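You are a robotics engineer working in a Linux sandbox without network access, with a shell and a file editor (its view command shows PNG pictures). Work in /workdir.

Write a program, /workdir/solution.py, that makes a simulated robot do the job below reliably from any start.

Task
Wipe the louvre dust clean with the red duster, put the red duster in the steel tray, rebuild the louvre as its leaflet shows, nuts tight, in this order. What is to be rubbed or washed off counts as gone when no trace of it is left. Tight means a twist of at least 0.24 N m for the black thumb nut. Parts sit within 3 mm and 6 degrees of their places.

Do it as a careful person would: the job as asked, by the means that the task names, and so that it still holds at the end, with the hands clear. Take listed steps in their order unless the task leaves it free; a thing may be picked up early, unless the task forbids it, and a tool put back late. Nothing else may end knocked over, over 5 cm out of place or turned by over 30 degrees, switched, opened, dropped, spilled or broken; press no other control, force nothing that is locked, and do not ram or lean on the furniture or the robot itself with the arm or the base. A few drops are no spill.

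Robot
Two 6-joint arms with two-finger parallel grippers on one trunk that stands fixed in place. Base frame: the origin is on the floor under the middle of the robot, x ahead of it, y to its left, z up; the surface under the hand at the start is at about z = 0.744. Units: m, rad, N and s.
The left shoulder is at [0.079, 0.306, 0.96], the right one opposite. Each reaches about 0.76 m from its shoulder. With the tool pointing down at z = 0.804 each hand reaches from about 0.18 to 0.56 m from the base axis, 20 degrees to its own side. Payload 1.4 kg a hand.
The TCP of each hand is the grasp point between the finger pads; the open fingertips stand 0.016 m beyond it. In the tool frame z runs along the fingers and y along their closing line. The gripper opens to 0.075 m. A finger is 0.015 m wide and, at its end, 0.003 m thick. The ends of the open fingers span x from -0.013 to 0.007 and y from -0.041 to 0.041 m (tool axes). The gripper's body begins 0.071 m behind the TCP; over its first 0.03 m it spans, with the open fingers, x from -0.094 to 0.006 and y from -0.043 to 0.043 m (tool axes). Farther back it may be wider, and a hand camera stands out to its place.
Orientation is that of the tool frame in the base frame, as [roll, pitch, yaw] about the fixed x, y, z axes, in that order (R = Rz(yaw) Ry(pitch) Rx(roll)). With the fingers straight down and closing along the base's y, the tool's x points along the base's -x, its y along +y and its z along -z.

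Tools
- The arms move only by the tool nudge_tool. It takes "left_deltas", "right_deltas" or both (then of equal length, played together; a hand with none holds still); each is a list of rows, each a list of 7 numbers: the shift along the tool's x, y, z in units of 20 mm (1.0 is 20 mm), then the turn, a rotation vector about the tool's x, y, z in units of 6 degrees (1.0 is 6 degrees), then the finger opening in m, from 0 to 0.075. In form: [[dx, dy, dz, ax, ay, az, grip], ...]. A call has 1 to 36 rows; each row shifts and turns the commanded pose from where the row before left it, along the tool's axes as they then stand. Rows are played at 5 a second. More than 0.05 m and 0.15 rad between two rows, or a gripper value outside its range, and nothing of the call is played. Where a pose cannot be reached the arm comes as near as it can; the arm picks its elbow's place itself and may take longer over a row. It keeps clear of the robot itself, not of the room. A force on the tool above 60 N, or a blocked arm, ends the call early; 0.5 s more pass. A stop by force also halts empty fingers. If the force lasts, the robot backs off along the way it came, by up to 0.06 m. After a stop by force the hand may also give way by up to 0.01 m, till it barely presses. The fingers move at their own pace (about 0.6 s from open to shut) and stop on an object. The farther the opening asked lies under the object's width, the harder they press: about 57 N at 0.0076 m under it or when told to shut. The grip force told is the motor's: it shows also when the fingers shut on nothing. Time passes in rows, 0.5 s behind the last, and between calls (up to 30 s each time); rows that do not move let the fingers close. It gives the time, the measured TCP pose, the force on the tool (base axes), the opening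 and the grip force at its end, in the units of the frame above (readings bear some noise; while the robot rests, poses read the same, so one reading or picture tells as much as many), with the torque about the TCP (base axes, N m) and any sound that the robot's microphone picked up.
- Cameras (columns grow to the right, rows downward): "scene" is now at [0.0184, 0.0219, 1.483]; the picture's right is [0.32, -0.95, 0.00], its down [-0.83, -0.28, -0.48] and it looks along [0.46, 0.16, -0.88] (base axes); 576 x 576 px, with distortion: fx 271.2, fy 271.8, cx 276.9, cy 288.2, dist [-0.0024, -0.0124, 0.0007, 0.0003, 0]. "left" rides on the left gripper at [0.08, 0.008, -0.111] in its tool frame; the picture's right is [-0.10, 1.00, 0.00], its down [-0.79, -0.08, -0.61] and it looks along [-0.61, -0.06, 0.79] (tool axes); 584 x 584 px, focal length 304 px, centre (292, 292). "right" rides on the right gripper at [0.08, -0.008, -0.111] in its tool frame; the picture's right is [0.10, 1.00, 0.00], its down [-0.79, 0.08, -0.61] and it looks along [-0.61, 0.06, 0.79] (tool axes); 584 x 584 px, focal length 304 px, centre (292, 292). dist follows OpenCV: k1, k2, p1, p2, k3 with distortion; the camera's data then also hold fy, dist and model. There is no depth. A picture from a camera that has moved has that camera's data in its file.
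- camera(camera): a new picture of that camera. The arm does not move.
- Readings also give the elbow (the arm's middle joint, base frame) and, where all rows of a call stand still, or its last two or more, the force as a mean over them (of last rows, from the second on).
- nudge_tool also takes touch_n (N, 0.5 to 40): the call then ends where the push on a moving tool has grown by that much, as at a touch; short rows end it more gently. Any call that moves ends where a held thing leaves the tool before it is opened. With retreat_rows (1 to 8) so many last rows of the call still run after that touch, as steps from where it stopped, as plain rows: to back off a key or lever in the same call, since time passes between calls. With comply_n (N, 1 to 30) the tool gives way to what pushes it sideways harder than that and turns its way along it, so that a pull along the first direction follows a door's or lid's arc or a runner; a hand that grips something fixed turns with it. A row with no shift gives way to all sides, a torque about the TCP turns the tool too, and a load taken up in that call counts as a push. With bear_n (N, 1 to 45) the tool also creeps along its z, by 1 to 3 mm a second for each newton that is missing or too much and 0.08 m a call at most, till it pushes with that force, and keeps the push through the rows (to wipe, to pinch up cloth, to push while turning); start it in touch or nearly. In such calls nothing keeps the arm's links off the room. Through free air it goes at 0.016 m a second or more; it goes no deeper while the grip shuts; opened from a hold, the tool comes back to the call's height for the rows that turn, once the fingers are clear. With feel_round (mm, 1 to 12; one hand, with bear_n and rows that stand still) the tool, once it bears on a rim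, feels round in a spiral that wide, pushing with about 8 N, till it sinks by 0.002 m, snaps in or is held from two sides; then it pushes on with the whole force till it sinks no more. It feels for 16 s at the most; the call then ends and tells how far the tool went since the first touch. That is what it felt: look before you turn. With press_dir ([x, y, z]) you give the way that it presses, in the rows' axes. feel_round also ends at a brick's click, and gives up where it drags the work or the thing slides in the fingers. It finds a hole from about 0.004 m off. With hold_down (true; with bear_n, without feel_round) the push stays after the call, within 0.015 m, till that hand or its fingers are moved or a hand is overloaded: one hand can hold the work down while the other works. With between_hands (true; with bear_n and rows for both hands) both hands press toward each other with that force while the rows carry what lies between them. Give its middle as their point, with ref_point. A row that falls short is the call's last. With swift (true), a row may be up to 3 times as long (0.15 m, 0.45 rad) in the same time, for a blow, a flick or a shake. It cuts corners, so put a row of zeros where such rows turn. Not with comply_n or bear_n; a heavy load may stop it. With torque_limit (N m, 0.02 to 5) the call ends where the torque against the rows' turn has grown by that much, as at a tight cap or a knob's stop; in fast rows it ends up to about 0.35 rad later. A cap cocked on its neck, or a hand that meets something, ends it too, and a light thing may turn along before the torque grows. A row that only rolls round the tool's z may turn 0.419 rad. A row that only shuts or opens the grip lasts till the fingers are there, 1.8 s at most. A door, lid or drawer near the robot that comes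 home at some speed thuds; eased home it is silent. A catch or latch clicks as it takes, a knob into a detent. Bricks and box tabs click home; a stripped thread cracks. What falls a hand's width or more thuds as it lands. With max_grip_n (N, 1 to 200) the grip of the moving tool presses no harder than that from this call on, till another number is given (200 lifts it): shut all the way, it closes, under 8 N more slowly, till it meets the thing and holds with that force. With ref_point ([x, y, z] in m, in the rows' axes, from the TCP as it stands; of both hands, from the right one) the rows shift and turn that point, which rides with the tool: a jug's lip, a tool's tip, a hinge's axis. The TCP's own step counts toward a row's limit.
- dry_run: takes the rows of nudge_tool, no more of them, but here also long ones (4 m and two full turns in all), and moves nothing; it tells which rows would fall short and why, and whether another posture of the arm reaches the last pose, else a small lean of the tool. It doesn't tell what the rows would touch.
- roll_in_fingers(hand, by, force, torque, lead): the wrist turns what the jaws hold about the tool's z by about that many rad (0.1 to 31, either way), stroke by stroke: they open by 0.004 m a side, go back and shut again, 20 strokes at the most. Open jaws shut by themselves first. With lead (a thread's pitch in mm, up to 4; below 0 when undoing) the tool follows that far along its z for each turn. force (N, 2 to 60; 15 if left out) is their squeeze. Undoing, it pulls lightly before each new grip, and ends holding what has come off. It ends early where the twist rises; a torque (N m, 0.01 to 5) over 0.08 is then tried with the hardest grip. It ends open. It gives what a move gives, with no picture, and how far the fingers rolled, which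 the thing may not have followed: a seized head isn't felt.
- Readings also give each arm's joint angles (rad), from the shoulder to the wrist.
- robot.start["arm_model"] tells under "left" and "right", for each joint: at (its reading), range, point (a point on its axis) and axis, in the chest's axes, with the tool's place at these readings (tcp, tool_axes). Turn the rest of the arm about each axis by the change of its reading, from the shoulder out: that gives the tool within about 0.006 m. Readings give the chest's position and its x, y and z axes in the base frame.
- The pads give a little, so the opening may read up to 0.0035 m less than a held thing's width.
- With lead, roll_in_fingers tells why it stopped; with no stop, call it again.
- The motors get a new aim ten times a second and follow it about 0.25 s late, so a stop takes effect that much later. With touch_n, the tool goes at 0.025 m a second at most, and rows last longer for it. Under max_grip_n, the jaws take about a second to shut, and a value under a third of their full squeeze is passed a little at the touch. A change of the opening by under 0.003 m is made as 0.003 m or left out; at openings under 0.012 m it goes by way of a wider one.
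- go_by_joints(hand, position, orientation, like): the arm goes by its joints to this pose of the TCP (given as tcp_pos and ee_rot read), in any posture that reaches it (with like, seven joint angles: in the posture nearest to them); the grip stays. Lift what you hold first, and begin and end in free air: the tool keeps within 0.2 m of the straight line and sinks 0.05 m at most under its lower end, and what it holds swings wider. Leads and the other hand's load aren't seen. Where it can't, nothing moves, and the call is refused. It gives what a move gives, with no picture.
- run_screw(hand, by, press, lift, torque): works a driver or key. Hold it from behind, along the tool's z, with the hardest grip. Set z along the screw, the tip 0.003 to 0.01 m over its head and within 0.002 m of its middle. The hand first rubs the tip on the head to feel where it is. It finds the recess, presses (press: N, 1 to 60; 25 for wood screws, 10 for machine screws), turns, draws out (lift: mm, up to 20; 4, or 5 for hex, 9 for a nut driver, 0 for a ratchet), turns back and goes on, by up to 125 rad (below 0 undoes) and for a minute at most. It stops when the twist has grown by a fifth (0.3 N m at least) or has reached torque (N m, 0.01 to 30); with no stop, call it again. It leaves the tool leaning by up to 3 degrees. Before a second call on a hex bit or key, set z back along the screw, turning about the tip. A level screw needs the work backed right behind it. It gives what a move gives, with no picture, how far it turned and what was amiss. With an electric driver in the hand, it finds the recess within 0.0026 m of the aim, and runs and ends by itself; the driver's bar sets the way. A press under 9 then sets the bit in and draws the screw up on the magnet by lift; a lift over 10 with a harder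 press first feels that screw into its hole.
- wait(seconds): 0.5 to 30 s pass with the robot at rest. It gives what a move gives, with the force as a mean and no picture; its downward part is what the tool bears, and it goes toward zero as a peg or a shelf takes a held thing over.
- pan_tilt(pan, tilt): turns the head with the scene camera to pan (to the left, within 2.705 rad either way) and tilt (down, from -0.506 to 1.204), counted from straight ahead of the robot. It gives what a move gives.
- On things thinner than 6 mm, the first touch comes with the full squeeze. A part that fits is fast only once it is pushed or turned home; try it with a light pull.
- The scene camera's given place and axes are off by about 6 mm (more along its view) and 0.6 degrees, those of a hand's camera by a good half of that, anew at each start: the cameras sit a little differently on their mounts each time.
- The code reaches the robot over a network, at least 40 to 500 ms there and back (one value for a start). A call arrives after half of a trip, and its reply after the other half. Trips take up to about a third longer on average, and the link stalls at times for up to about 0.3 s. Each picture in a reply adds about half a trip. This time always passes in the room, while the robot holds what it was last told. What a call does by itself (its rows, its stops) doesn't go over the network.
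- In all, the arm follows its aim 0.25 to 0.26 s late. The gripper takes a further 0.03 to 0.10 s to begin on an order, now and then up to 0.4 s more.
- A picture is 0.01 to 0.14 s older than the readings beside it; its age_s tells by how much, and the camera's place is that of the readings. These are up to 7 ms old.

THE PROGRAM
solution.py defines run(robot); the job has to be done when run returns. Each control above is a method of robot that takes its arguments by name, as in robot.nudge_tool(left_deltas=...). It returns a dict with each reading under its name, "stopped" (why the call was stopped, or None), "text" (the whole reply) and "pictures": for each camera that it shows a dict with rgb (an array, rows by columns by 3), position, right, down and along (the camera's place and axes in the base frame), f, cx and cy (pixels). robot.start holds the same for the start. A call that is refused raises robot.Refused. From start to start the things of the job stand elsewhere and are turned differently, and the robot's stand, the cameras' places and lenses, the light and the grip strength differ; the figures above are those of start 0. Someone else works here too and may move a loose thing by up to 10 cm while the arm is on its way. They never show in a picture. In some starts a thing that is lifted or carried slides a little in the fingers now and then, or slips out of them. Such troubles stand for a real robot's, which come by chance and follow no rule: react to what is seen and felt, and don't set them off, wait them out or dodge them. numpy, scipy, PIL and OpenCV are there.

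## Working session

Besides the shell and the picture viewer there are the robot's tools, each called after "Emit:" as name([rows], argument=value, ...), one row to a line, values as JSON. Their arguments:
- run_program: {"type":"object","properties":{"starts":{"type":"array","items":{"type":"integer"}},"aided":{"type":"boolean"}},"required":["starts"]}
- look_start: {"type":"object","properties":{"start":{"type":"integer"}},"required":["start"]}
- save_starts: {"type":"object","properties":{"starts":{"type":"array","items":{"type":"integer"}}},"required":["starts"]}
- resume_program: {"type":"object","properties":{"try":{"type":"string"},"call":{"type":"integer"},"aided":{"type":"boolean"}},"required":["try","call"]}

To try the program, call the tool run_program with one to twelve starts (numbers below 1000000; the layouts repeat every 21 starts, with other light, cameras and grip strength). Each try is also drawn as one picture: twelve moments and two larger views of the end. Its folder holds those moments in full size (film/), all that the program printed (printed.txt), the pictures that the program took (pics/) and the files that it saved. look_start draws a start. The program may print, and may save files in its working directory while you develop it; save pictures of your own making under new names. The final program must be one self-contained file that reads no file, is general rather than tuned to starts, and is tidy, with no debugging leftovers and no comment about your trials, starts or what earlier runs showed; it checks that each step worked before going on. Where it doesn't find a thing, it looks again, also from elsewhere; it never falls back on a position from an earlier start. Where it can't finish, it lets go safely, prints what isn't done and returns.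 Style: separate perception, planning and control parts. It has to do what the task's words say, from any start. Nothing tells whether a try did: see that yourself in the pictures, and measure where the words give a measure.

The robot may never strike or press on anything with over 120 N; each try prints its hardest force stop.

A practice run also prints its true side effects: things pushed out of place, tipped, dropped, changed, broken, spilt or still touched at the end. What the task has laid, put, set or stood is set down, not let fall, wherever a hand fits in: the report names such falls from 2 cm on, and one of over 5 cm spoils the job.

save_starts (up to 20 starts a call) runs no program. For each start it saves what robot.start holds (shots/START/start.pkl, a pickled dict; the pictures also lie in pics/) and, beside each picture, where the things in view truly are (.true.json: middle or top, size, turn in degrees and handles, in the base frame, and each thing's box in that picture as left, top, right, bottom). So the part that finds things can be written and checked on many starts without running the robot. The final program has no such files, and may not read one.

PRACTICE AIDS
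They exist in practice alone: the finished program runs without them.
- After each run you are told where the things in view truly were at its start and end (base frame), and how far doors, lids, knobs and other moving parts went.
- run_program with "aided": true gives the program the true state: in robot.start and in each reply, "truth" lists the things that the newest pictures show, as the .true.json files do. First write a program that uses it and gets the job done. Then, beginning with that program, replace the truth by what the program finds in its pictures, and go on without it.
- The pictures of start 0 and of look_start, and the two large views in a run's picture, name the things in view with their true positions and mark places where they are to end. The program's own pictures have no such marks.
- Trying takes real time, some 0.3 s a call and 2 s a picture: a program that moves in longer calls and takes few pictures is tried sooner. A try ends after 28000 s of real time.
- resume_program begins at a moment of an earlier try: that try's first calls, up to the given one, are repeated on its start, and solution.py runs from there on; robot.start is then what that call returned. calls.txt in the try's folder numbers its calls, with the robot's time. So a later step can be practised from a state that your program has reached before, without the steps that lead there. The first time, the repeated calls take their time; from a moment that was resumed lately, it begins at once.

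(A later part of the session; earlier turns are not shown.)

```bash
cd /workdir; wc -l src/*; cat src/10_* src/20_* src/30_*
```

```text
   174 src/10_geometry.py
   216 src/20_shapes.py
   326 src/30_pictures.py
    92 src/40_calibration.py
   271 src/50_finding.py
   125 src/60_room.py
   252 src/65_grasps.py
   179 src/70_arm.py
   168 src/80_cell.py
   440 src/85_handling.py
   163 src/90_job.py
  2406 total
"""Wipes the cooler louvre, puts the duster in the tray and rebuilds the louvre as its leaflet shows.

All places are kept in the louvre's own axes: u away from the robot, v to its left and z up from the
top of the frame, with the origin in the middle of the opening. Poses are 4 x 4 matrices.
"""
import copy
import itertools

import cv2
import numpy as np
from scipy import ndimage
from scipy.spatial.transform import Rotation

# ======================================================================================================
# Geometry
# ======================================================================================================

DEG = np.pi / 180
UP = np.array([0.0, 0.0, 1.0])


def rot(vector):
    vector = np.asarray(vector, float)
    return Rotation.from_rotvec(vector.reshape(-1, 3)).as_matrix().reshape(vector.shape + (3,))


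def rot_about(axis, angle):
    return rot(np.multiply.outer(angle, np.eye(3)[axis]))


def rotvec(matrix):
    return Rotation.from_matrix(matrix.reshape(-1, 3, 3)).as_rotvec().reshape(matrix.shape[:-1])


def pose(position=(0, 0, 0), rotation=np.eye(3)):
    position = np.asarray(position, float)
    result = np.zeros(np.broadcast_shapes(position.shape[:-1], rotation.shape[:-2]) + (4, 4))
    result[..., :3, :3], result[..., :3, 3], result[..., 3, 3] = rotation, position, 1
    return result


def flat_pose(u, v, z, yaw=0.0):
    return pose(np.stack(np.broadcast_arrays(u, v, z), -1), rot_about(2, yaw))


def inv(T):
    back = np.swapaxes(T[..., :3, :3], -1, -2)
    return pose(-(back @ T[..., :3, 3:])[..., 0], back)


def apply(T, points):
    return np.asarray(points, float) @ np.swapaxes(T[..., :3, :3], -1, -2) + T[..., None, :3, 3]


def place_of(T):
    return T[..., :3, 3]


def yaw_of(T):
    return np.arctan2(T[..., 1, 0], T[..., 0, 0])


def shifted(T, shift):
    return pose(shift) @ T


def raised(T, height):
    return shifted(T, np.multiply.outer(height, UP))


def twist(vector):
    """The pose of a small motion given as rotation vector and shift."""
    return pose(vector[..., 3:], rot(vector[..., :3]))


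def untwist(T):
    return np.concatenate([rotvec(T[..., :3, :3]), place_of(T)], -1)


def blend(A, B, shares):
    turn = rotvec(A[:3, :3].T @ B[:3, :3])
    return pose(place_of(A) + np.outer(shares, place_of(B) - place_of(A)), A[:3, :3] @ rot(np.outer(shares, turn)))


def grid(*ranges):
    return [axis.ravel() for axis in np.meshgrid(*ranges, indexing="ij")]


def span(limit, step):
    count = int(round(limit / step))
    return np.arange(-count, count + 1) * step


def norm(vectors):
    return np.linalg.norm(vectors, axis=-1)


def wrap(angle, period=2 * np.pi):
    return (angle + period / 2) % period - period / 2


def tool_axes(yaw, tilt=0.0, roll=0.0):
    """Fingers down and the camera looking along yaw; tilt swings the fingertips that way, roll aside."""
    return rot_about(2, yaw) @ rot_about(0, roll) @ rot_about(1, -np.asarray(tilt)) @ np.diag([-1.0, 1.0, -1.0])


class Kinematics:
    """One arm's joints, in the base frame. Every method takes whole arrays of poses or joint angles."""

    LOW = np.array([-2.583, -1.536, 0.035, -1.536, 0.035, -2.059])
    HIGH = np.array([3.019, 2.059, 3.054, 1.536, 3.107, 2.059])
    ZERO = np.array([0, 0, np.pi / 2, 0, np.pi / 2, 0])
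    ZERO_TOOL = np.array([[0.0, 0, 1], [0, 1, 0], [-1, 0, 0]])
    SHOULDER, UPPER, FORE, WRIST = 0.02, 0.264, (0.245, 0.06), 0.074
    TOOL_TO_WRIST = np.array([-0.044, 0, -0.1662])
    MASSES = (0, 1.4, 1.0, 0.45, 0.35, 0.7)
    STRAIGHT_ELBOW = 0.42

    def __init__(self, side):
        self.side = side
        self.root = np.array([0.06, 0.3 * side, 0.96])
        links = [(0, 0, 0), (self.SHOULDER, 0, 0), (0, 0, self.UPPER), (self.FORE[0], 0, self.FORE[1]),
                 (self.WRIST, 0, 0), (0, 0, 0), -self.ZERO_TOOL @ self.TOOL_TO_WRIST]
        self.points = self.root + np.cumsum(links, 0)
        self.axes = np.array([[0, 0, -side], [0, 1, 0], [0, 1, 0], [0, 1, 0], [0, 0, side], [-side, 0, 0]], float)

    def chain(self, q):
        """The joints' points with the TCP as the last, their axes, and the tool's axes."""
        turn, point = np.eye(3), np.broadcast_to(self.root, q.shape[:-1] + (3,))
        points, axes = [point], []
        for j in range(6):
            turn = turn @ rot((q[..., j, None] - self.ZERO[j]) * self.axes[j])
            axes.append(turn @ self.axes[j])
            points.append(points[-1] + turn @ (self.points[j + 1] - self.points[j]))
        return np.stack(points, -2), np.stack(axes, -2), turn @ self.ZERO_TOOL

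    def forward(self, q):
        points, _, axes = self.chain(q)
        return pose(points[..., 6, :], axes)

    def inverse(self, T):
        """Joint angles; beyond reach the elbow reads as if it were bent backward."""
        wrist = place_of(T) + T[..., :3, :3] @ self.TOOL_TO_WRIST - self.root
        swing = np.arctan2(wrist[..., 1], wrist[..., 0])
        R = rot_about(2, -swing) @ T[..., :3, :3] @ self.ZERO_TOOL.T
        pitch = np.arctan2(-R[..., 2, 0], R[..., 0, 0])
        aside = np.arcsin(np.clip(R[..., 1, 0], -1, 1))
        roll = np.arctan2(-R[..., 1, 2], R[..., 1, 1])
        out = norm(wrist[..., :2]) - self.SHOULDER - self.WRIST * np.cos(pitch)
        up = wrist[..., 2] + self.WRIST * np.sin(pitch)
        a, b, d = self.UPPER, np.hypot(*self.FORE), np.hypot(out, up)
        shoulder = np.arctan2(out, up) - np.arccos(np.clip((a * a + d * d - b * b) / (2 * a * d), -1, 1))
        bend = np.pi - np.arccos(np.clip((a * a + b * b - d * d) / (2 * a * b), -1, 1))
        elbow = bend + np.arctan2(self.FORE[1], self.FORE[0]) - 10 * np.maximum(d - a - b, 0)
        return np.stack([-self.side * swing, shoulder, elbow, pitch - shoulder - elbow + np.pi / 2,
                         np.pi / 2 + self.side * aside, -self.side * roll], -1)

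    def slack(self, q):
        """The angle left to the nearest joint limit or to a straight elbow."""
        return np.minimum(np.minimum(q - self.LOW, self.HIGH - q).min(-1), q[..., 2] - self.STRAIGHT_ELBOW)

    def bearing_torques(self, q, point):
        """The joints' torques with which a point of the tool bears down by one newton."""
        points, axes, tool = self.chain(q)
        return (np.cross(points[6] + tool @ point - points[:6], -UP) * axes).sum(1)

    def weight_torques(self, q):
        points, axes, tool = self.chain(q)
        middles = (points[..., :-1, :] + points[..., 1:, :]) / 2
        torques = np.zeros(q.shape)
        for j in range(6):
            lever = np.einsum("k,...kj->...j", self.MASSES[j:], middles[..., j:, :] - points[..., j:j + 1, :])
            torques[..., j] = (np.cross(lever, -9.81 * UP) * axes[..., j, :]).sum(-1)
        return torques


# ======================================================================================================
# Shapes of the parts and of the hand
# ======================================================================================================

MM = 0.001
TABLE = -36 * MM
SLOTS = np.arange(4, -5, -1) * 28 * MM
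STUDS = np.array([(87.5, 148.5), (87.5, -148.5), (-87.5, 148.5), (-87.5, -148.5)]) * MM
STUD_TOP = 20 * MM


def ring_of(corners, z=0.0):
    """The edges round a level face given in mm; counter-clockwise corners have the face inside."""
    points = np.c_[corners, np.full(len(corners), z)] * MM
    return list(zip(points, np.roll(points, -1, 0)))


def rectangle(u0, u1, v0, v1):
    return [(u0, v0), (u1, v0), (u1, v1), (u0, v1)]


def circle(radius, middle=(0, 0), count=24):
    angles = np.arange(count) * 2 * np.pi / count
    return middle + radius * np.c_[np.cos(angles), np.sin(angles)]


def along_edges(edges, step, least=1):
    """Points spread over the edges, and the edges' directions there."""
    points, tangents = [], []
    for a, b in edges:
        count = max(least, int(norm(b - a) / step))
        points.append(a + np.outer(np.arange(1, count + 1) / (count + 1), b - a))
        tangents.append(np.tile((b - a) / norm(b - a), (count, 1)))
    return np.vstack(points), np.vstack(tangents)


class Box:
    """A block that hangs below the middle of its top face."""

    def __init__(self, place, size):
        self.middle, self.half = place @ pose([0, 0, -size[2] / 2]), np.asarray(size) / 2

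    @classmethod
    def between(cls, u0, u1, v0, v1, z0, z1):
        return cls(pose([(u0 + u1) / 2, (v0 + v1) / 2, z1]), (u1 - u0, v1 - v0, z1 - z0))

    @classmethod
    def round_line(cls, a, b, radius):
        along = (a - b) / norm(a - b)
        axes = rot_about(2, np.arctan2(along[1], along[0])) @ rot_about(1, np.arccos(np.clip(along[2], -1, 1)))
        return cls(pose(a + radius * along, axes), (2 * radius, 2 * radius, norm(a - b) + 2 * radius))

    def local(self, points):
        return (points - place_of(self.middle)) @ self.middle[:3, :3]

    def distance(self, points):
        beyond = np.abs(self.local(points)) - self.half
        return norm(np.maximum(beyond, 0)) + np.minimum(beyond.max(-1), 0)

    def hides(self, points, eye):
        start = self.local(eye)
        way = self.local(points) - start + 1e-12
        near, far = (-self.half - start) / way, (self.half - start) / way
        enters, leaves = np.minimum(near, far).max(-1), np.maximum(near, far).min(-1)
        return (enters < leaves) & (enters < 1) & (leaves > 0)

    def corners(self, margin=0.0):
        return apply(self.middle, np.array(list(itertools.product((-1, 1), repeat=3))) * (self.half + margin))


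class Shape:
    """A thing as the cameras see it: its edges, and the tones in which it stands out inside them."""

    def __init__(self, tones, edges, step, least=1):
        self.tones, self.edges = tones, along_edges(edges, step, least)

    def outline(self, eye):
        return self.edges


class Part:
    """A loose part. Its origin is the middle of its top face and its x runs along it."""

    def __init__(self, name, tones, size, holes=(), creases=False, stand=()):
        self.name, self.tones, self.size, self.creases = name, tones, np.array(size) * MM, creases
        self.stand = np.array(stand) * MM
        self.rim = ring_of(rectangle(-size[0] / 2, size[0] / 2, -size[1] / 2, size[1] / 2))
        outward = np.c_[circle(1, count=16), np.zeros(16)]
        self.holes = [((radius * outward + (middle, 0, 0)) * MM, np.cross(outward, UP)) for middle, radius in holes]

    def edges(self, eye, creases=False):
        """The block's silhouette, and if asked for, the creases between its top and its long sides."""
        down = -self.size[2] * UP
        shown = [np.cross(b - a, UP) @ (eye - a) > 0 for a, b in self.rim]
        edges = []
        for i, (a, b) in enumerate(self.rim):
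            if (creases and i % 2 == 0) or not shown[i]:
                edges.append((a, b))
            if shown[i]:
                edges.append((a + down, b + down))
            if shown[i] != shown[i - 1]:
                edges.append((a, a + down) if shown[i] else (a + down, a))
        return edges

    def outline(self, eye):
        return tuple(np.vstack(column) for column in zip(along_edges(self.edges(eye, self.creases), 4 * MM, 6), *self.holes))

    def end_features(self, eye):
        """The silhouette at both ends; and the marks near them: holes, and the crease above an end's face."""
        points, tangents = along_edges(self.edges(eye), 4 * MM, 6)
        ends = np.abs(points[:, 0]) > self.size[0] / 2 - 0.006
        creases = [along_edges([(a, b)], 4 * MM, 6) for a, b in self.rim[1::2] if np.cross(b - a, UP) @ (eye - a) > 0]
        return (points[ends], tangents[ends]), self.holes + creases * bool(self.size[2] > 0.01)

    def box(self, place, margin=0.0):
        return Box(raised(place, margin), self.size + 2 * margin)

    def stand_under(self, place):
        """Blocks for the rack that the part stands in; each is given by its x, its top, its length and width."""
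        return [Box(place @ pose([x, 0, top]), (length, width, place[2, 3] + top - TABLE)) for x, top, length, width in self.stand]

    def top(self):
        return np.stack(grid(np.linspace(-0.4, 0.4, 24), (-0.2, 0.2), [0]), -1) * self.size

    def skin(self):
        shares = grid(np.linspace(-0.5, 0.5, int(self.size[0] / 0.015) + 2), (-0.5, 0.5), (0, -1))
        return np.stack(shares, -1) * self.size


class Nut(Part):
    def outline(self, eye):
        """Where a cylinder's side is seen, its outline follows the lower rim, elsewhere the upper one."""
        radius, height = self.size[0] / 2, self.size[2]
        rim = np.c_[circle(radius, count=48), np.zeros(48)]
        faces_eye = (rim[:, :2] * (eye[:2] - rim[:, :2])).sum(1) > 0
        rim[faces_eye, 2] = -height
        keep = (faces_eye == np.roll(faces_eye, 1)) & (faces_eye == np.roll(faces_eye, -1))
        return rim[keep], np.cross(UP, rim[keep]) / radius


def frame_edges():
    half_opening = [(-85.1, -132), (-5.4, -132), (-5.4, -141.4), (5.4, -141.4), (5.4, -132), (85.1, -132)]
    half_band = [(119, -89.8), (141.1, -105.6), (143.5, -155.3), (154.3, -155.3)]
    edges = ring_of(rectangle(-103, 158, -165, 165))
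    edges += ring_of((half_opening + [(-u, -v) for u, v in half_opening])[::-1])
    edges += ring_of((half_band + [(u, -v) for u, v in half_band[::-1]])[::-1])
    sides = np.r_[-132, np.add.outer(SLOTS[::-1] / MM, [-3.56, 3.56]).ravel(), 132].reshape(-1, 2)
    for v0, v1 in sides:
        for tooth, back in ((rectangle(73.7, 82, v0, v1), 1), (rectangle(-82, -73.7, v0, v1), 3)):
            edges += [edge for i, edge in enumerate(ring_of(tooth, -4.3))
                      if i != back and np.abs(np.array(edge)[:, 1]).min() < 130 * MM]
    return edges


FRAME = Shape(["light"], frame_edges(), 5 * MM, 2)
FRAME_BLOCKS = [Box.between(*np.array(limits) * MM) for limits in (
    (-103, -73.7, -165, 165, -36, 0), (73.7, 158, -165, 165, -36, 0),
    (-103, 158, 132, 165, -36, 0), (-103, 158, -165, -132, -36, 0))]
STUD_BLOCKS = [Box(pose([u, v, STUD_TOP]), (0.006, 0.006, STUD_TOP)) for u, v in STUDS]
FRAME_FEET = [Box(pose([u, v, TABLE + 0.006]), (0.026, 0.018, 0.006)) for u in (-0.057, 0.112) for v in (-0.173, 0.173)]
LEAFLET = Shape(["light"], ring_of(rectangle(0, 303, -215, 215)), 8 * MM)
LEAFLET_LEAN = pose(rotation=rot_about(1, -58 * DEG))
VANE = Part("vane", ["light"], (168, 4, 26), creases=True,
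            stand=[(-57, -15, 14, 58), (57, -15, 14, 58), (0, -27, 128, 58)])
BAR = Part("tie bar", ["not green"], (280, 10, 16))
STRIP = Part("trim strip", ["blue"], (326, 29, 6), holes=[(-148.5, 4), (148.5, 4)],
             stand=[(-100, -6, 16, 60), (100, -6, 16, 60), (0, -13, 200, 60)])
NUT = Nut("thumb nut", ["dark"], (23.2, 23.2, 13))
TRAY = Part("tray", [], (170, 140, 22))
< truncated lines 359-457 >
        return way[..., ::-1] * [1, -1] / (norm(way)[..., None] + 1e-12)

    @staticmethod
    def read(image, pixels, outside=0):
        flat = np.clip(pixels, -9, 9999).astype(np.float32).reshape(len(pixels), -1, 2)
        values = cv2.remap(image, flat, None, cv2.INTER_LINEAR, borderValue=outside)
        return values.reshape(pixels.shape[:-1] + image.shape[2:])

    def cover(self, blocks, margin):
        """Marks the pixels behind convex blocks, each given by its corners."""
        for corners in blocks:
            depths = self.in_camera(corners)[:, 2] - 0.015
            ahead, behind = grid(np.flatnonzero(depths > 0), np.flatnonzero(depths <= 0))
            cuts = corners[ahead] + (corners[behind] - corners[ahead]) * (depths[ahead] / (depths[ahead] - depths[behind]))[:, None]
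            corners = np.vstack([corners[depths > 0], cuts])
            if len(corners) > 2:
                hull = cv2.convexHull(np.clip(self.project(corners), -30000, 30000).astype(np.int32))
                cv2.fillConvexPoly(self.blind, hull, 1)
                cv2.polylines(self.blind, [hull], True, 1, 2 * margin + 1)

    def without(self, boxes, margin=1):
        """The same picture with these blocks blanked out."""
        other = copy.copy(self)
        other.blind = self.blind.copy()
        other.cover([np.maximum(box.corners(), (-9, -9, TABLE)) for box in boxes], margin)
        return other

    def shows(self, points, screens=()):
        pixels = self.project(points).reshape(-1, 2)
        inside = ((pixels > 3) & (pixels < np.array(self.blind.shape[::-1]) - 4)).all(-1)
        columns, rows = np.where(inside[:, None], pixels + 0.5, 0).astype(int).T
        seen = (inside & (self.blind[rows, columns] == 0)).reshape(points.shape[:-1])
        seen &= self.in_camera(points)[..., 2] > 0.02
        for box in screens:
            seen &= ~box.hides(points, self.eye)
        return seen


def lightness(r, g, b):
    return 0.4 * r + 0.4 * g + 0.2 * b


TONES = {
    "light": lightness,
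    "dark": lambda r, g, b: -16 * np.sqrt(g + 1),
    "blue": lambda r, g, b: 32 * (np.sqrt(b + 1) - np.sqrt((r + g) / 2 + 1)),
    "yellow": lambda r, g, b: 1.5 * ((r + g) / 2 - b),
    "not green": lambda r, g, b: 40 * (np.sqrt((r + b) / 2 + 1) - np.sqrt(g + 1)),
    "green over red": lambda r, g, b: np.log((g + 6) / (r + 6)),
    "blue over green": lambda r, g, b: np.log((b + 6) / (g + 6)),
}


def soft(value, low, high):
    return np.clip((value - low) / (high - low), 0, 1)


def hue_of(picture):
    return np.dstack([picture.tone("green over red"), picture.tone("blue over green")])


def greenness(picture):
    """How much each pixel has of the hue that the table shows in this picture; grey and other hues have none."""
    hue, points = hue_of(picture), np.stack(grid(np.arange(-0.15, 0.28, 0.01), span(0.6, 0.01), [TABLE]), -1)
    samples = picture.read(hue, picture.project(points))[picture.shows(points, FRAME_BLOCKS)]
    samples = np.vstack([samples[(samples[:, 0] > 0.02) & (samples[:, 1] < 0.02)], np.tile((0.17, -0.17), (10, 1))])
    own = np.median(samples, 0).astype(np.float32)
    return (hue @ own - np.abs(hue[..., 0] * own[1] - hue[..., 1] * own[0])) / (own @ own)


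def colours_of(picture):
    """How much each pixel looks like the table, or like one of the things on it."""
    green_red, blue_green, light = (picture.tone(name) for name in ("green over red", "blue over green", "light"))
    green = greenness(picture)
    table = soft(green, 0.22, 0.55)
    bare = (table > 0.9) & (picture.blind == 0)
    usual = np.percentile(light[bare], 60) if bare.sum() > 500 else 100
    weights = (bare & (light > 0.5 * usual))[::4, ::4]
    total, count = (ndimage.gaussian_filter(image * weights, 10) for image in (light[::4, ::4], np.float32(1)))
    light = light / cv2.resize(((total + 0.02 * usual) / (count + 0.02)).astype(np.float32), light.shape[::-1])
    red = soft(-green_red, 0.45, 0.7) * soft(blue_green, -0.42, -0.3)
    blue = soft(blue_green, 0.07, 0.17) * soft(green_red, -0.15, -0.05)
    wood = soft(-blue_green, 0.22, 0.32) * soft(-green_red, 0.08, 0.18)
    plain = (1 - table) * soft(-np.hypot(green_red, blue_green), -0.3, -0.2)
    steel = (1 - table) * (1 - red) * (1 - blue)
    black = soft(-light - 0.25 * table, -0.85, -0.55) * (1 - red) * (1 - 0.6 * blue) * (1 - 0.6 * wood)
    gleaming = 0.7 * (1 - table) * soft(-np.hypot(green_red, blue_green), -0.14, -0.09) * soft(-light, -1.25, -1.0)
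    return {"table": table, "off table": -60 * soft(green, 0, 0.55), "red": red, "blue": blue, "steel": steel,
            "beige": steel * (1 - wood) * soft(light, 0.7, 2.0), "black": np.maximum(black, gleaming),
            "grey": plain * soft(light, 0.35, 0.6) * soft(green_red, -0.12, -0.05)}


class Fit:
    """A shape laid onto the edges in a picture.

    The shape may move about a pivot, by as much as the covariance of such motions allows.
    """

    TRIALS = np.random.default_rng(0).normal(size=(24000, 6)).clip(-2.2, 2.2) * 1.2
    WEAKEST_EDGE = 4

    def __init__(self, picture, shape, place, covariance, pivot=None, screens=(), tones=None):
        self.picture, self.covariance, self.tones = picture, covariance, tones or shape.tones
        self.start = place if pivot is None else pivot
        self.in_pivot = inv(self.start) @ place
        points, tangents = shape.outline(apply(inv(place), [picture.eye])[0])
        free = ~np.any([np.zeros(len(points), bool)] + [box.hides(apply(place, points), picture.eye) for box in screens], 0)
        self.points, self.tangents = apply(self.in_pivot, points[free]), tangents[free] @ self.in_pivot[:3, :3].T
        self.total, self.pivot = len(points), self.start
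        self.matched = self.seen = 0
        self.information = np.zeros((6, 6))
        if picture.shows(apply(self.start, self.points)).sum() >= 6:
            self.search()

    @property
    def place(self):
        return self.pivot @ self.in_pivot

    @property
    def share(self):
        return self.matched / max(self.seen, 1)

    @property
    def motion(self):
        return untwist(inv(self.start) @ self.pivot)

    def slopes(self, pivot, normals):
        """How far each point moves across its edge, in pixels, for each small motion of the pivot."""
        local = self.picture.in_camera(apply(pivot, self.points))
        scaled = normals * self.picture.focal / np.maximum(local[:, 2:], 1e-3)
        pull = np.c_[scaled, -(scaled * local[:, :2]).sum(1) / np.maximum(local[:, 2], 1e-3)]
        pull = pull @ self.picture.camera[:3, :3].T @ pivot[:3, :3]
        return np.c_[np.cross(self.points, pull), pull]

    def search(self):
        world = apply(self.start, self.points)
        shown = self.picture.shows(world)
        slopes = self.slopes(self.start, self.picture.normals(world, self.tangents @ self.start[:3, :3].T))[shown]
        doubt = np.sqrt(np.einsum("ni,ij,nj->n", slopes, self.covariance, slopes).mean())
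        if doubt < 1.5:
            guesses, radii = [self.start], (4, 3, 2.5)
        else:
            guesses = [self.start] + self.guesses(doubt, slopes)
            radii = (10, 7, 5, 3.5, 2.5, 2.5) if doubt > 10 else (5, 3.5, 2.5, 2.5)
        results = [self.refine(pivot, radii) for pivot in guesses]
        _, self.pivot, self.matched, self.seen, self.information = max(results, key=lambda result: result[0])

    def guesses(self, doubt, slopes):
        """The few motions, out of many tried, that lay the outline best onto the blurred picture."""
        picture = self.picture
        motions = self.TRIALS[:int(np.clip(150 * doubt ** 2, 1500, len(self.TRIALS)))]
        motions = motions @ np.linalg.cholesky(self.covariance).T
        world = apply(self.start, self.points)
        near = np.flatnonzero(np.abs(picture.project(world) - picture.centre).max(1) < picture.centre.max() + 2 * doubt)
        near = near[np.linspace(0, len(near) - 1, min(len(near), 130)).astype(int)]
        normals = picture.normals(world[near], self.tangents[near] @ self.start[:3, :3].T)
        pivots = self.start @ twist(motions)
        pixels, agreement = picture.project(apply(pivots, self.points[near])), 0
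        for tone in self.tones:
            blurred = cv2.GaussianBlur(picture.tone(tone), (0, 0), float(np.clip(doubt / 5, 1.2, 2.5)))
            slope = np.dstack(np.gradient(blurred)[::-1])
            slope *= ((picture.blind == 0) / np.sqrt((slope ** 2).sum(2) + 9))[..., None].astype(np.float32)
            agreement = np.maximum(agreement, (picture.read(slope, pixels) * normals).sum(-1))
        scores = (agreement ** 2).sum(1)
        metric, chosen = slopes.T @ slopes / len(slopes), []
        for _ in range(5):
            best = scores.argmax()
            chosen.append(pivots[best])
            apart = motions - motions[best]
            scores[((apart @ metric) * apart).sum(1) < max(2.5, doubt / 3) ** 2] = -1
        return chosen

    def measure(self, pivot, radius):
        """The strongest rise of the tone near each point: where it is, its normal, and whether there is one."""
        picture = self.picture
        world = apply(pivot, self.points)
        pixels, normals = picture.project(world), picture.normals(world, self.tangents @ pivot[:3, :3].T)
        steps = np.arange(-radius - 1, radius + 1.01, 0.5)
        across = pixels[:, None] + normals[:, None] * steps[:, None]
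        aside = (normals[:, ::-1] * [-1.5, 1.5])[:, None]
        profiles = np.array([sum(picture.read(picture.tone(tone), across + k * aside) for k in (-1, 0, 1)) / 3
                             for tone in self.tones])
        rise, steps = (profiles[..., 2:] - profiles[..., :-2]).max(0), steps[1:-1]
        peak = (rise * (1 - 0.4 * (steps / radius) ** 2))[:, 1:-1].argmax(1) + 1
        before, at, after = (rise[np.arange(len(peak)), peak + k] for k in (-1, 0, 1))
        offset = steps[peak] + np.clip(0.25 * (before - after) / np.minimum(before - 2 * at + after, -1e-6), -0.5, 0.5)
        shown = picture.shows(world)
        return pixels + normals * offset[:, None], normals, shown & (at > self.WEAKEST_EDGE), shown

    def refine(self, pivot, radii):
        prior = np.linalg.inv(self.covariance)
        for radius in radii:
            edges, normals, found, shown = self.measure(pivot, radius)
            for _ in range(4):
                misses = ((self.picture.project(apply(pivot, self.points)) - edges) * normals).sum(1)
                slopes = self.slopes(pivot, normals)
                weights = found / (max(radius / 5, 0.45) ** 2 + misses ** 2) / 4
                information = slopes.T @ (slopes * weights[:, None])
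                motion = untwist(inv(self.start) @ pivot)
                pivot = pivot @ twist(-np.linalg.solve(information + prior, slopes.T @ (weights * misses) + prior @ motion))
        matched = int((found & (np.abs(misses) < 1.1)).sum())
        merit = matched - 0.3 * (shown.sum() - matched) - 0.6 * motion @ prior @ motion
        return merit, pivot, matched, int(shown.sum()), information


def sharpness(picture, places, edges, tones):
    """How abruptly each tone rises across edges, for each of some parallel places; zero where they do not show."""
    world = apply(places, edges[0])
    normals = picture.normals(world, edges[1] @ places[0, :3, :3].T)
    across = picture.project(world)[:, :, None] + normals[:, :, None] * np.array([1, 2, 5, -1, -2, -5])[:, None]
    return np.array([picture.read(picture.tone(tone), across) @ [1, 1, -0.6, -1, -1, 0.6] for tone in tones]) * picture.shows(world)


def by_ends(picture, part, place, tones, reach):
    """Slides a long part along itself to where its ends and holes stand out most. Also tells how much they do."""
    shifts = span(reach, 0.4 * MM)
    places = place @ pose(np.outer(shifts, [1, 0, 0]))
    ends, marks = part.end_features(apply(inv(place), [picture.eye])[0])
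    scores = 2 * np.tanh(sharpness(picture, places, ends, tones) / 30).mean((0, 2))
    for edges in marks:
        rises = np.abs(sharpness(picture, places, edges, ["dark", "blue"])).max(0)
        scores += 0.3 * soft(np.median(rises, 1), 3, 14)
    return places[(scores - 0.2 * np.abs(shifts) / reach).argmax()], scores.max()


def spread(turn, shift):
    """The covariance of a motion, from its turns in degrees and its shifts in mm."""
    return np.diag(np.r_[np.broadcast_to(turn, 3) * DEG, np.broadcast_to(shift, 3) * MM] ** 2)


class TopView:
    """A picture seen from above, as it would be if all in it lay at one height."""

    def __init__(self, picture, z, area, step, solids=()):
        self.picture, self.z, self.step = picture, z, step
        us, vs = np.arange(area[0], area[1], step), np.arange(area[2], area[3], step)
        self.points = np.stack(np.meshgrid(us, vs, [z], indexing="ij"), -1)[:, :, 0]
        self.pixels, self.seen = picture.project(self.points), picture.shows(self.points)
        self.known = np.any([self.seen] + [box.distance(self.points) < 0 for box in solids], 0)

    def read(self, image):
        return self.picture.read(np.asarray(image, np.float32), self.pixels)

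    def stencil(self, rectangles, yaw, reach):
        """The cells that rectangles cover when they are turned by yaw about the stencil's middle."""
        local = np.stack(np.meshgrid(span(reach, self.step), span(reach, self.step), indexing="ij"), -1)
        local = local @ rot_about(2, yaw)[:2, :2]
        covered = np.zeros(local.shape[:2])
        for u0, u1, v0, v1 in np.array(rectangles) * MM:
            inside = np.minimum(local - (u0, v0), (u1, v1) - local).min(-1)
            covered = np.maximum(covered, np.clip(inside / self.step + 0.5, 0, 1))
        return covered.astype(np.float32)

    def matches(self, likeness, inside, around, yaws, least, apart, most):
        """Places where likeness is high in the rectangles inside and low in the rest of those around."""
        likeness, seen = self.read(likeness) * self.seen, self.known.astype(np.float32)
        reach = norm(np.abs(around).reshape(-1, 2, 2).max(2)).max() * MM
        scores = []
        for yaw in yaws:
            core = self.stencil(inside, yaw, reach)
            means = []
            for stencil in (core, np.maximum(self.stencil(around, yaw, reach) - core, 0)):
                total, count = (cv2.filter2D(image, -1, stencil, borderType=cv2.BORDER_CONSTANT) for image in (likeness, seen))
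                means.append((total / np.maximum(count, 1), count / stencil.sum()))
            scores.append((means[0][0] - means[1][0]) * np.sqrt(np.clip(means[0][1], 0, 1)))
        turn, score = np.argmax(scores, 0), np.max(scores, 0)
        places = []
        while len(places) < most and score.max() > least:
            cell = np.unravel_index(score.argmax(), score.shape)
            places.append(flat_pose(*self.points[cell], yaws[turn[cell]]))
            score[(np.abs(apply(inv(places[-1]), self.points)[..., :2]) < np.array(apart) * MM).all(-1)] = -1
        return places
```

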